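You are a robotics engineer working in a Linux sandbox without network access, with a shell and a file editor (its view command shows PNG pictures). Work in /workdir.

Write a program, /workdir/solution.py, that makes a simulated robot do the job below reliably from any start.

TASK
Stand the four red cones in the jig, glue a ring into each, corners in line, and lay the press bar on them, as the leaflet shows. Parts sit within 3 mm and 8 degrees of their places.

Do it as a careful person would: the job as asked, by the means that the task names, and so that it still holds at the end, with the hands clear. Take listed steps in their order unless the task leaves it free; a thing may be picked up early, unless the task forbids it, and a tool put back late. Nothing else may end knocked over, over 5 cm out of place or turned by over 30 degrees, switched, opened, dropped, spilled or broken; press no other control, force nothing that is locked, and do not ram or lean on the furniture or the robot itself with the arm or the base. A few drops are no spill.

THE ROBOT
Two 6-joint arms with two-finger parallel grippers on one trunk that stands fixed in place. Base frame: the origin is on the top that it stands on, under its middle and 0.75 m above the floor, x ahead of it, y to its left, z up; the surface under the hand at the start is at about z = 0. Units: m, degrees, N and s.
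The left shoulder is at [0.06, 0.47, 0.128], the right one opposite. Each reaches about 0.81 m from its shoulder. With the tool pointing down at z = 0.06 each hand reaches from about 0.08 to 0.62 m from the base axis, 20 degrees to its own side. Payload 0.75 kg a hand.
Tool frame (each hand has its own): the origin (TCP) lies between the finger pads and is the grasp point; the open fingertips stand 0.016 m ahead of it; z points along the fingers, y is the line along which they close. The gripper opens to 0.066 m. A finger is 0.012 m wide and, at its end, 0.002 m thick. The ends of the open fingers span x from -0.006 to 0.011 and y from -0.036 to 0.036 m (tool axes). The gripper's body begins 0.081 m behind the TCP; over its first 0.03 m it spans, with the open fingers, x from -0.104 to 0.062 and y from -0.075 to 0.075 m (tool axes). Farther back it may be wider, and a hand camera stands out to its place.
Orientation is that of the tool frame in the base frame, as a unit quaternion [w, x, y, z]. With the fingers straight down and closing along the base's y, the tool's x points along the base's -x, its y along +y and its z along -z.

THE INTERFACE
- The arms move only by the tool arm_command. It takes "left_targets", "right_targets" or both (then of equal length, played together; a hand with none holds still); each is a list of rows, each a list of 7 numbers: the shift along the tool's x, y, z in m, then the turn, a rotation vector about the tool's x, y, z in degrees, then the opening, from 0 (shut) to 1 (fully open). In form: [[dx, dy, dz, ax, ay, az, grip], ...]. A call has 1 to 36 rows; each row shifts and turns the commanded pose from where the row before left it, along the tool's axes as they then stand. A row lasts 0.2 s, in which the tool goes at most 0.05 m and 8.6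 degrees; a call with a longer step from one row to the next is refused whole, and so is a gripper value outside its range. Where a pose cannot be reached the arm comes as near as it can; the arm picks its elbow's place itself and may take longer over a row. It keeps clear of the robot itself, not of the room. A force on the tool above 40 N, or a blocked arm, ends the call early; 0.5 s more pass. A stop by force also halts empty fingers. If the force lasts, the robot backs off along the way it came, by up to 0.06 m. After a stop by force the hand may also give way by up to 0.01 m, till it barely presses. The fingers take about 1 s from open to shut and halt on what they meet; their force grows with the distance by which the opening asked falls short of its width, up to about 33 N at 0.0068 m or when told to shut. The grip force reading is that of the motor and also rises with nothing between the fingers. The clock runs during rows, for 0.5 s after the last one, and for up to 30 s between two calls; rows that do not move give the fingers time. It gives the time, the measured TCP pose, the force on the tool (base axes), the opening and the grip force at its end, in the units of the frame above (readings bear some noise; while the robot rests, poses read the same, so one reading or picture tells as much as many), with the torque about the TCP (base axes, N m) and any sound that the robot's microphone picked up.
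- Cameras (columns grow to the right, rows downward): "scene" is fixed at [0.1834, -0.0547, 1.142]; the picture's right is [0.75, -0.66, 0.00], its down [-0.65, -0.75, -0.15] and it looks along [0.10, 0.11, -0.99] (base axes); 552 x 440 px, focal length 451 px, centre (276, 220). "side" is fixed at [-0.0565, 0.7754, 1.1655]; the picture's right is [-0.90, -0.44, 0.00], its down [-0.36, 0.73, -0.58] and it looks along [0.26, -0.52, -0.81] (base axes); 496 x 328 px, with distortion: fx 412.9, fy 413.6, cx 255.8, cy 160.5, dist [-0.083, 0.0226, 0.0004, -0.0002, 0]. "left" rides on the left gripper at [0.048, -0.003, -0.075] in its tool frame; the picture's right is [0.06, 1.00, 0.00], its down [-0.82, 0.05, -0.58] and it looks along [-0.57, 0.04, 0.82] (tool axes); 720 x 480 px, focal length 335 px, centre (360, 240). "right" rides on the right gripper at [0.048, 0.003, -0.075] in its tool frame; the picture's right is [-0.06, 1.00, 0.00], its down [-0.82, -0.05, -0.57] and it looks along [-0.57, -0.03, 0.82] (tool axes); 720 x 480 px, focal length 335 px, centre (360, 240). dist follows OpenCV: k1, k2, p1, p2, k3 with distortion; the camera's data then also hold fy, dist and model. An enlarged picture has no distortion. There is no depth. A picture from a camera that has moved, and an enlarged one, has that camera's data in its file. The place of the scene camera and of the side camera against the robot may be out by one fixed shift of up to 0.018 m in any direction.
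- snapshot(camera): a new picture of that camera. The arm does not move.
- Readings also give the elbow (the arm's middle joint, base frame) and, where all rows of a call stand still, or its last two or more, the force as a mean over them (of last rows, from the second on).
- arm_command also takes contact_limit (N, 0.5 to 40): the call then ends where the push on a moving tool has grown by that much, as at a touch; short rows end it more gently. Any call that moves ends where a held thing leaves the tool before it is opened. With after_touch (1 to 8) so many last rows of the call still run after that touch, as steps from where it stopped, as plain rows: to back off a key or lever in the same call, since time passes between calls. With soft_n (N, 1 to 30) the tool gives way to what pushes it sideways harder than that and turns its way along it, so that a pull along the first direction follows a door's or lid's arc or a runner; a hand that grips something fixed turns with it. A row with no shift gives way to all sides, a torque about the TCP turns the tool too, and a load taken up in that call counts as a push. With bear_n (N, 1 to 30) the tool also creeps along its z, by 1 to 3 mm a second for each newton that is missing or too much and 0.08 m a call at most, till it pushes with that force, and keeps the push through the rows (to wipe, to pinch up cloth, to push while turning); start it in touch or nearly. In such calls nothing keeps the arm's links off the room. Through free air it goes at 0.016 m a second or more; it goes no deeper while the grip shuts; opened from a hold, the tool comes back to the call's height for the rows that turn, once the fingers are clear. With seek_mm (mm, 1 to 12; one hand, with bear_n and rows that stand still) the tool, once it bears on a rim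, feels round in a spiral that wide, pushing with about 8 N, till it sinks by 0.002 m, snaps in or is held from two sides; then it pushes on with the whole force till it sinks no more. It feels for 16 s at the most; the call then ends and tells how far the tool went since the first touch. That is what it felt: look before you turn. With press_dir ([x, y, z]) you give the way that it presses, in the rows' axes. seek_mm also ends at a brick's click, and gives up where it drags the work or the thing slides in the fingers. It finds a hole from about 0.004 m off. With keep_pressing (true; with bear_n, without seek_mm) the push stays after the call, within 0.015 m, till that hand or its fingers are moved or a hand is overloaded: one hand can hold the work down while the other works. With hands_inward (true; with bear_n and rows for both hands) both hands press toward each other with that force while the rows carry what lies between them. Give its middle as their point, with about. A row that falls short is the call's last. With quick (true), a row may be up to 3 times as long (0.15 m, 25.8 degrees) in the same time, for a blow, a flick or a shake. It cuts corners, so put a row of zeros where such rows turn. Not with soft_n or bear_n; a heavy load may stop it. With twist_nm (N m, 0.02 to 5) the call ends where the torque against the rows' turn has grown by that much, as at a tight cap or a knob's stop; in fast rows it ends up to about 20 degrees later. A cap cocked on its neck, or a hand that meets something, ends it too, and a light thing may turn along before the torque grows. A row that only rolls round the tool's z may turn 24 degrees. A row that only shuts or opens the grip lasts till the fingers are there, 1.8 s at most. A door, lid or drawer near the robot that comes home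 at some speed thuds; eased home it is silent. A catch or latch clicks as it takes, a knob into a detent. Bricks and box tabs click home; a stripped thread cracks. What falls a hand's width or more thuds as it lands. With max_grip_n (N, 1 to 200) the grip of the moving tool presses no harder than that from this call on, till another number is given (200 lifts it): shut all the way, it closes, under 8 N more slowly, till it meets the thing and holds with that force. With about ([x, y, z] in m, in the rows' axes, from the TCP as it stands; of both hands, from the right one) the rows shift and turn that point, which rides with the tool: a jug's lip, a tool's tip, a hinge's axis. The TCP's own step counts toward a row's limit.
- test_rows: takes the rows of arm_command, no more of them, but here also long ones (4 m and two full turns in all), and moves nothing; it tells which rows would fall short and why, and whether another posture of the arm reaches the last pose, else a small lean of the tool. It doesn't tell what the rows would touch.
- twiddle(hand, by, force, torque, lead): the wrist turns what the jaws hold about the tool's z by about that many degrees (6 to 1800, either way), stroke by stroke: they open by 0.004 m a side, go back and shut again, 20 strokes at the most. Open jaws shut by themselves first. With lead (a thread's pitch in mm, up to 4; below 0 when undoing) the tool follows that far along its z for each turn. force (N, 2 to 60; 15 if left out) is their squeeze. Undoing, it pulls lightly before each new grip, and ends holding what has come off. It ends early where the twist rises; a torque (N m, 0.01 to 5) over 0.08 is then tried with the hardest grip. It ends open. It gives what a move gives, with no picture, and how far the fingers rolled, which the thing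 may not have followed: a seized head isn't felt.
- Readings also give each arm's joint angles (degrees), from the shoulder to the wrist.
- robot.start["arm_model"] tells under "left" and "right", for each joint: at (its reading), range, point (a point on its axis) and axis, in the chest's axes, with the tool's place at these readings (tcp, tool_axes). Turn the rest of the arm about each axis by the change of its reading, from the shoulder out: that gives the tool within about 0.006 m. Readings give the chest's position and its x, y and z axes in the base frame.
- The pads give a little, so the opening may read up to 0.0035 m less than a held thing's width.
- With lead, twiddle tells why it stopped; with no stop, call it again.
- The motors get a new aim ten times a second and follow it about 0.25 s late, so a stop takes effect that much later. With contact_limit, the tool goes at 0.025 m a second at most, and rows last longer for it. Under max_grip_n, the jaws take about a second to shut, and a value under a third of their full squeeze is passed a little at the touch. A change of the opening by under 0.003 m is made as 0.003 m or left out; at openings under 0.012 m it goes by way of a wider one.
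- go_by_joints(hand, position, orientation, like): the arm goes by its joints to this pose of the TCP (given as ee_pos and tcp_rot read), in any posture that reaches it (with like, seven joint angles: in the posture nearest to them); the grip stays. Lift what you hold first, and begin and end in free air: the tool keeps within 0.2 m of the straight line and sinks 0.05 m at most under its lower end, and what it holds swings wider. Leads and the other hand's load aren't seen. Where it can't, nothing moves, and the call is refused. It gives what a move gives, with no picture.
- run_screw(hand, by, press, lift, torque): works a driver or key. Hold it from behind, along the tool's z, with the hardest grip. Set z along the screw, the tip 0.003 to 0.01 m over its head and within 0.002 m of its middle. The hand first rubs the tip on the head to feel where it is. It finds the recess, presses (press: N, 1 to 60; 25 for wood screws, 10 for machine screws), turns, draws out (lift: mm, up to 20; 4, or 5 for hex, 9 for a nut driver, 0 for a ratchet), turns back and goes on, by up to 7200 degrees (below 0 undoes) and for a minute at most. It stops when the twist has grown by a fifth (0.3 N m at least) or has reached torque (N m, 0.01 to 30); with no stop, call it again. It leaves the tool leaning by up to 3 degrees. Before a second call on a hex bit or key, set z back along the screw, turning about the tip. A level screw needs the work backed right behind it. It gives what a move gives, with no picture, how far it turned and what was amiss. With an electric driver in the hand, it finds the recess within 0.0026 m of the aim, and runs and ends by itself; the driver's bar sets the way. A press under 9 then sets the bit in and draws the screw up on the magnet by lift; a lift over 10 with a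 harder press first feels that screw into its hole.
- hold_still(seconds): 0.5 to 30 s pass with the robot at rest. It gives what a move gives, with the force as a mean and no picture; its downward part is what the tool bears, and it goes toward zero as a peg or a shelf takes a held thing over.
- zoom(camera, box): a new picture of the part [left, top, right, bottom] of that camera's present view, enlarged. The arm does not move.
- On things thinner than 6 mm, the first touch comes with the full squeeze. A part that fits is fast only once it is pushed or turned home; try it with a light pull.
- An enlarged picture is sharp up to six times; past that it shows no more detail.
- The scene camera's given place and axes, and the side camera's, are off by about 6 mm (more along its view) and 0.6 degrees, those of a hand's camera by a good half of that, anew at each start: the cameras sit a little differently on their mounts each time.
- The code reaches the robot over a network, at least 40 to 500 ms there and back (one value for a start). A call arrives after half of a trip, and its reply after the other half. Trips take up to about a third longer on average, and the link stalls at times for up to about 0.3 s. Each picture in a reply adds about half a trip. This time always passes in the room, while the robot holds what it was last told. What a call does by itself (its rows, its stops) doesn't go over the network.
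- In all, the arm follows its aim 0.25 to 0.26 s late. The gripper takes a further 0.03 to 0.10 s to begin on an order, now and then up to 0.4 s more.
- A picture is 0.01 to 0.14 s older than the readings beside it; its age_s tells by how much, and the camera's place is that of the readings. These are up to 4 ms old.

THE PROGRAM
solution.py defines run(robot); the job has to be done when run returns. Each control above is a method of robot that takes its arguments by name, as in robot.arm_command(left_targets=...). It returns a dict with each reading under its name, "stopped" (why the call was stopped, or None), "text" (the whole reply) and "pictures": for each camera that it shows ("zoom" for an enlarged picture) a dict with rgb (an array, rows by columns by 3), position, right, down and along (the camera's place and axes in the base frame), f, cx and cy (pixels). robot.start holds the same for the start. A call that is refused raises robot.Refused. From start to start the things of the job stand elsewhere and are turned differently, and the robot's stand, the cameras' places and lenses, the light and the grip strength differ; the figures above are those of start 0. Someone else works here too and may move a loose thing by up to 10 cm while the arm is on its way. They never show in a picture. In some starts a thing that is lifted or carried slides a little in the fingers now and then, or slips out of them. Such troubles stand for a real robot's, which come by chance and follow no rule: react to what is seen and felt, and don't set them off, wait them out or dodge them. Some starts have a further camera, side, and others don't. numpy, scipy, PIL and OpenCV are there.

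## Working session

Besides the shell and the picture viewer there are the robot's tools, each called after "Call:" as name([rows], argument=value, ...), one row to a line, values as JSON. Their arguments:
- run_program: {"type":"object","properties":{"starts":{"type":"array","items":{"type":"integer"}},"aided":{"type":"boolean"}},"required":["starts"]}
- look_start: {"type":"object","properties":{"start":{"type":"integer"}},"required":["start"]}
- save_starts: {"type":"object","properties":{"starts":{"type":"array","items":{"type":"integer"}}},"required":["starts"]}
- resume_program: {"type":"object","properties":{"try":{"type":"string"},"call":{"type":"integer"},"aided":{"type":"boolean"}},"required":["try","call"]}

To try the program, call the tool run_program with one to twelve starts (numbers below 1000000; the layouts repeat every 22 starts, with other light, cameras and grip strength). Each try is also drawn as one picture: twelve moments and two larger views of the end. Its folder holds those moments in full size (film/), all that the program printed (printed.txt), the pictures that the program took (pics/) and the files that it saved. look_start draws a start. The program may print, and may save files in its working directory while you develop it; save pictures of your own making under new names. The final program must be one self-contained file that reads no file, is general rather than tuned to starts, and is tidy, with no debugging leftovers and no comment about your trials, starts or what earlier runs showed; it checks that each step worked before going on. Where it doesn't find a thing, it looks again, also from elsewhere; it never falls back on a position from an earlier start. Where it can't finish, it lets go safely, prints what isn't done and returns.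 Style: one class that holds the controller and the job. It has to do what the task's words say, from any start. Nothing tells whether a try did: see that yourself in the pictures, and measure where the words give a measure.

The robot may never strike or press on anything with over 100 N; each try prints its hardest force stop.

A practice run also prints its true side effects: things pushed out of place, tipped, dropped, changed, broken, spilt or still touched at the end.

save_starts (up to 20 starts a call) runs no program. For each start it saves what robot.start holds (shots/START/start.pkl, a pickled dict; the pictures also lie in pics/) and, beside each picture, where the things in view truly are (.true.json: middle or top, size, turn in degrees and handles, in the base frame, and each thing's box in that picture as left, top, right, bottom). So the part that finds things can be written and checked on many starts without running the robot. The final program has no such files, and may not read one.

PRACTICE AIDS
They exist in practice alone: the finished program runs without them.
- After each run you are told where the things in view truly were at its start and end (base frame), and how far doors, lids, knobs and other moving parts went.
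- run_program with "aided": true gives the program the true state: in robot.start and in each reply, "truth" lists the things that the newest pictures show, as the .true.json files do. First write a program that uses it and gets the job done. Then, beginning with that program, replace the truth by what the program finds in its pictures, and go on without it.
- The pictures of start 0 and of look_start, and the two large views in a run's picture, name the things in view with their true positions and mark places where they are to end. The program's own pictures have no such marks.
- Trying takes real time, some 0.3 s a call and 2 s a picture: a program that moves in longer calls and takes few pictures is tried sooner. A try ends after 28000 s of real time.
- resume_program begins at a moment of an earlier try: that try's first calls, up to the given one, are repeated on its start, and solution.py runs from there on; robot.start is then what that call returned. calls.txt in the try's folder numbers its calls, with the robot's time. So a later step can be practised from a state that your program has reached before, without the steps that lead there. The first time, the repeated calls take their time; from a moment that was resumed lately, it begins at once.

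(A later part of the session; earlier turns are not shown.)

```bash
cd /workdir && cat dev/x8.py dev/x6.py; ./lg 024_start3 200 | awk '/== glue_cone \[/{c++} c==2' | head -60
```

```text
def main(job):
    R = job.robot; h = 'right'
    job.restore('/workdir/runs/024_start0/cp_227_glue_cone.pkl'); a = job.arms[h]
    def show(t, r=None):
        if r: job.take_readings(r); P(t, [l for l in r['text'].split('\n') if not any(w in l.split(':')[0] for w in ('left_', 'right_', 'chest'))])
        P(t, 'read', a.reading, 'cmd-read', a.command - a.reading, 'tool', a.tool[:3, 3] * 1e3, 'cmd', a.commanded_tool[:3, 3] * 1e3, R.last.get('right_wrist_force'))
    job.bare_cones(2)
    name, source = a.load, a.source
    job.hover(h, source, 0.04); show('hover')
    job.bring(h, source, 0.012, 2.5); show('bring')
    job.settle(h, job.tool_for(h, source, -0.001), 3, 0.3); show('down')
    P(R.test_rows(right_targets=[[0, 0, 0, 0, 0, 0, 1]])['text'])
    for k in range(2): show('open', R.arm_command(right_targets=[[0, 0, 0, 0, 0, 0, 1]] * 2))
    show('hold', R.hold_still(seconds=1))
    for k in range(4): show('back', R.arm_command(right_targets=[[0, 0, -0.01, 0, 0, 0, 1]]))
import re
def main(job):
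    job.restore('/workdir/runs/018_start4/cp_glued.pkl')
    R = job.robot.robot; out = []
    rng = np.random.default_rng(1)
    for k in range(260):
        bearing = rng.uniform(-30, 115); yaw = bearing + rng.uniform(-160, 160); slant = rng.choice((-15, 0, 0, 15, 30)); z = rng.choice((.026, .026, .06))
        far = pose(SHOULDER['right'] * [1, 1, 0] + turn(bearing * Z) @ [.30, 0, z], tool_axes(yaw, slant))
        near = pose(SHOULDER['right'] * [1, 1, 0] + turn(bearing * Z) @ [.08, 0, z], far[:3, :3])
        q = solve_arm('right', far)
        if q is None or leeway(q) < 0: continue
        tools = list(chain('right', np.linspace(job.arms['right'].command, q, 9)[1:])[-1]) + between(far, near, 22)
        last = job.arms['right'].commanded_tool; rows = []
        for t in tools:
            d = inv(last) @ t; rows.append([*map(float, d[:3, 3]), *map(float, rotvec(d)), 1.]); last = t
        try: r = R.test_rows(right_targets=rows)
        except Exception as e: P('refused', e); continue
        if k < 3: P(r)
        out.append((tools, r['text']))
    pickle.dump(out, open('probe.pkl', 'wb'))
[186 251s] == glue_cone ['right', 2]
[186 251s] dabs r s2 c61 [90, 270] az180 t35 h-0
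[186 251s] route 15 gap 18 cpu 0.0
[187 254s] r q [83. 33. 79. -83. 79. -69.] dq [1.2 -1.1 0.6 9.2 18.7 -11.3] e [0.28 0.12 -0.05 -0.15 0.27 0.43] flip [1 0 1 0 1 0] mm [-2.2 0.9 -0.] w 21.0
[188 254s] fit right bottle sh 0.73 n 126 odd 1 d [-0. 0.2 -0.3 -0. 0.2 -0.1] local [19.2 -112.4 -12.5 44.4 -0.3 21.3] truth err [3.42 -1.3 -0.39] yaw -161.0 tilt 146 
[189 254s] fit scene jig sh 0.88 n 164 odd 1 d [0. -0. 0. 0. 0.1 -0.] local 
[189 254s] fit scene cone 3 sh 0.98 n 61 odd 1 d [-0. 0. -0. -0.1 0.1 -0.1] local [-0. 0.1 -0.1 0.1 150. 116.5] truth err [4.5 -1.88 0.38] yaw 90.0 tilt 0 
[189 254s] fit scene cone 4 sh 0.98 n 65 odd 0 d [-0. -0. 0. -0. -0. -0.1] local [0.2 -0.1 -120.3 0.2 -50.4 116.8] truth err [4.46 -2.35 0.23] yaw -30.0 tilt 0 
[189 254s] fit scene bottle sh 0.87 n 58 odd 1 d [-0.2 0.1 0. -0.4 1.3 0.1] local [19.2 -112.4 -12.6 44.3 -0.2 21.4] truth err [3.49 -2.61 -0.57] yaw -161.0 tilt 146 
[190 256s] r q [83. 41. 68. -81. 80. -72.] dq [0.2 7.9 -11. 1.3 0.8 -3.5] e [-0.13 -0.32 0.14 -0.24 0.11 0.] flip [0 1 -1 0 0 0] mm [1.3 -1.4 3.2] w 21.0
[190 256s] AT bottle [1.69 30.95 14.78] rot [-164.14 -27.41 51.26] miss 4.1 F [-0.6, -9.1, -0.4]
[191 257s] r q [83. 41. 68. -81. 80. -73.] dq [0.1 0.3 -0. 0.2 -0.1 0.] e [0.01 -0.1 -0.1 0.37 -0.14 -0.49] flip [0 0 0 0 -1 0] mm [-0.3 0.3 0.1] w 21.0
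[191 257s] AT bottle [-0.63 31.86 11.95] rot [-164.1 -27.64 52.39] miss 0.8 F [-0.8, -9.9, -0.1]
[192 257s] fit right cone 2 sh 0.94 n 30 odd 2 d [-0.3 -0. -0.2 0.3 -1.5 -0.2] local [-0. -0.1 -0.2 -0.1 50. 116.8] truth err [4.26 -1.91 0.48] yaw 90.0 tilt 0 
[192 257s] fit right bottle sh 0.76 n 134 odd 5 d [0.6 -1.2 -1.3 0.4 0. 0.] local [20.7 -113.4 -13.1 44.2 -0.2 21.7] truth err [1.7 -1.69 0.51] yaw -161.0 tilt 145 
[193 257s] fit scene jig sh 0.88 n 138 odd 1 d [0. -0. 0. 0. 0. 0.] local 
[193 257s] fit scene cone 3 sh 1.00 n 34 odd 0 d [0. 0. 0. -0. 0. -0.] local [0. 0.1 -0.1 0. 150.1 116.5] truth err [4.42 -1.72 0.39] yaw 90.0 tilt 0 
[193 257s] fit scene cone 4 sh 1.00 n 65 odd 0 d [-0. 0. -0. 0. 0. -0.1] local [0.2 -0.1 -120.3 0.2 -50.5 116.8] truth err [4.41 -2.27 0.22] yaw -30.0 tilt 0 
[193 257s] fit scene bottle sh 0.79 n 50 odd 0 d [-0.1 0. -0. 0. 0.2 0.] local [20.6 -113.4 -13.2 44.2 -0.2 21.8] truth err [1.85 -2.9 0.39] yaw -161.0 tilt 145 
[194 260s] r q [83. 43. 67. -82. 82. -70.] dq [0. 2.3 -0.1 -1.3 1.5 1.9] e [0.04 0.04 -0.18 0.07 0.3 0.45] flip [0 0 0 -1 1 1] mm [-0.3 -0.4 0.7] w 21.0
[194 260s] AT bottle [-0.18 32.07 -2.68] rot [-163.67 -27.23 51.35] miss 1.3 F [-1.0, -7.4, 0.3]
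[195 261s] r q [83. 42. 67. -82. 82. -73.] dq [-0. -1.4 -0.9 0.3 0. -2.9] e [0.01 0.56 0.23 -0.17 -0.06 -0.01] flip [0 -1 0 1 0 -1] mm [-0. 0.4 -6.1] w 21.0
[195 261s] AT bottle [0.04 31.47 8.52] rot [-164.88 -27.51 52.11] miss 6.6 F [-0.3, -0.1, -3.5]
[196 263s] r q [82. 30. 88. -84. 80. -64.] dq [-0.9 -12.2 21.5 -1.8 -2. 10.1] e [-0.1 0.07 -0.79 0.14 0.02 -0.45] flip [-1 0 1 -1 -1 1] mm [1.1 1.7 3.] w 21.0
[196 263s] AT bottle [1.23 -29.58 14.8] rot [-163.83 -27.46 51.67] miss 4.1 F [1.4, 8.5, -2.3]
[197 264s] r q [82. 30. 89. -84. 80. -63.] dq [0.1 -0.1 0.9 -0.2 -0. 0.5] e [0.11 -0.25 0.15 0.06 -0.09 0.28] flip [1 0 0 0 0 0] mm [-1.1 0. 1.] w 21.0
[197 264s] AT bottle [-1.09 -31.47 12.7] rot [-163.73 -27.86 51.67] miss 1.8 F [1.6, 8.5, -1.9]
[198 264s] fit right cone 2 sh 0.94 n 30 odd 1 d [0. 0. 0.1 0.5 1. -0.9] local [-0. -0.1 -0.2 -0. 50. 116.8] truth err [4.31 -1.85 0.45] yaw 90.0 tilt 0 
[198 264s] fit right bottle sh 0.66 n 115 odd 1 d [-0.2 0.5 0.1 -0. -0. -0.] local [20.5 -112.9 -13.2 44.2 -0.2 21.8] truth err [1.87 -2.75 1.23] yaw -163.0 tilt 146 
[199 264s] fit scene jig sh 0.75 n 76 odd 0 d [0. -0. 0. 0. 0. -0.] local 
[199 264s] fit scene cone 1 sh 1.00 n 38 odd 1 d [-0. 0. -0. 0.1 -0.1 0.] local [-0.1 0. -60. -0.2 -150.6 116.7] truth err [3.56 -2.46 -0.1] yaw 30.0 tilt 0 
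[199 264s] fit scene cone 3 sh 1.00 n 73 odd 1 d [-0. 0. -0. 0. 0.1 -0.1] local [0. 0.1 -0.2 -0. 150.2 116.5] truth err [4.4 -1.6 0.39] yaw 90.0 tilt 0 
[199 264s] fit scene cone 4 sh 0.98 n 46 odd 0 d [-0. -0. 0. -0. -0. -0.1] local [0.2 -0.1 -120.2 0.2 -50.4 116.8] truth err [4.4 -2.22 0.21] yaw -30.0 tilt 0 
[199 264s] fit scene bottle sh 0.80 n 53 odd 0 d [0. 0.1 -0. 0. 0.2 -0.] local [20.5 -112.9 -13.2 44.2 -0.2 21.9] truth err [3. -2.88 1.18] yaw -163.0 tilt 146 
[200 266s] r q [82. 31. 89. -84. 79. -61.] dq [-0.1 1.7 0.3 0. -0.5 1.5] e [-0.2 -0.71 0.57 -0.43 -0.21 0.35] flip [-1 1 0 0 0 0] mm [1.4 -1.8 4.1] w 21.0
[200 266s] AT bottle [1.72 -33.28 0.54] rot [-163.88 -27.95 51.15] miss 5.1 F [0.1, 1.2, 1.6]
[201 267s] r q [82. 32. 89. -84. 79. -61.] dq [0.2 0.7 -0.6 0.4 0.2 -0.3] e [0.19 0.2 0.15 -0.26 0.19 0.15] flip [1 0 -1 1 1 -1] mm [-1.4 0.3 -1.3] w 21.0
[201 267s] AT bottle [-1.1 -31.77 -4.89] rot [-164.53 -27.71 51.52] miss 2.2 F [-0.1, -6.9, 1.5]
[202 269s] r q [82. 31. 88. -83. 80. -64.] dq [-0.2 -1.9 -1.1 0.8 0.1 -2.8] e [0.01 0.64 -0.46 0.31 0.1 -0.38] flip [-1 -1 0 0 0 0] mm [0. 1.2 -4.] w 21.0
[202 269s] AT bottle [-0.14 -30.84 10.76] rot [-164.44 -27.15 52.37] miss 4.6 F [0.6, 0.5, -3.6]
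[203 270s] r q [82. 29. 86. -83. 80. -67.] dq [0. -1.7 -1.2 0.5 0.4 -3.] e [-0. 0.07 0.09 -0. 0.12 0.1] flip [0 0 0 0 0 0] mm [0. -0.6 -0.9] w 21.0
[203 270s] AT bottle [-0.04 -31.34 29.8] rot [-164.53 -26.93 52.36] miss 1.2 F [0.0, -0.3, -3.9]
[203 270s] CHECKPOINT 203_glue_cone call 203
 offsets {'left': array([0.28, 0.05, -0.45, -0.85, -0.88, 1.12]), 'right': array([0.07, 0.38, -0.5 , -1.31, -0.01, 0.44])}
```

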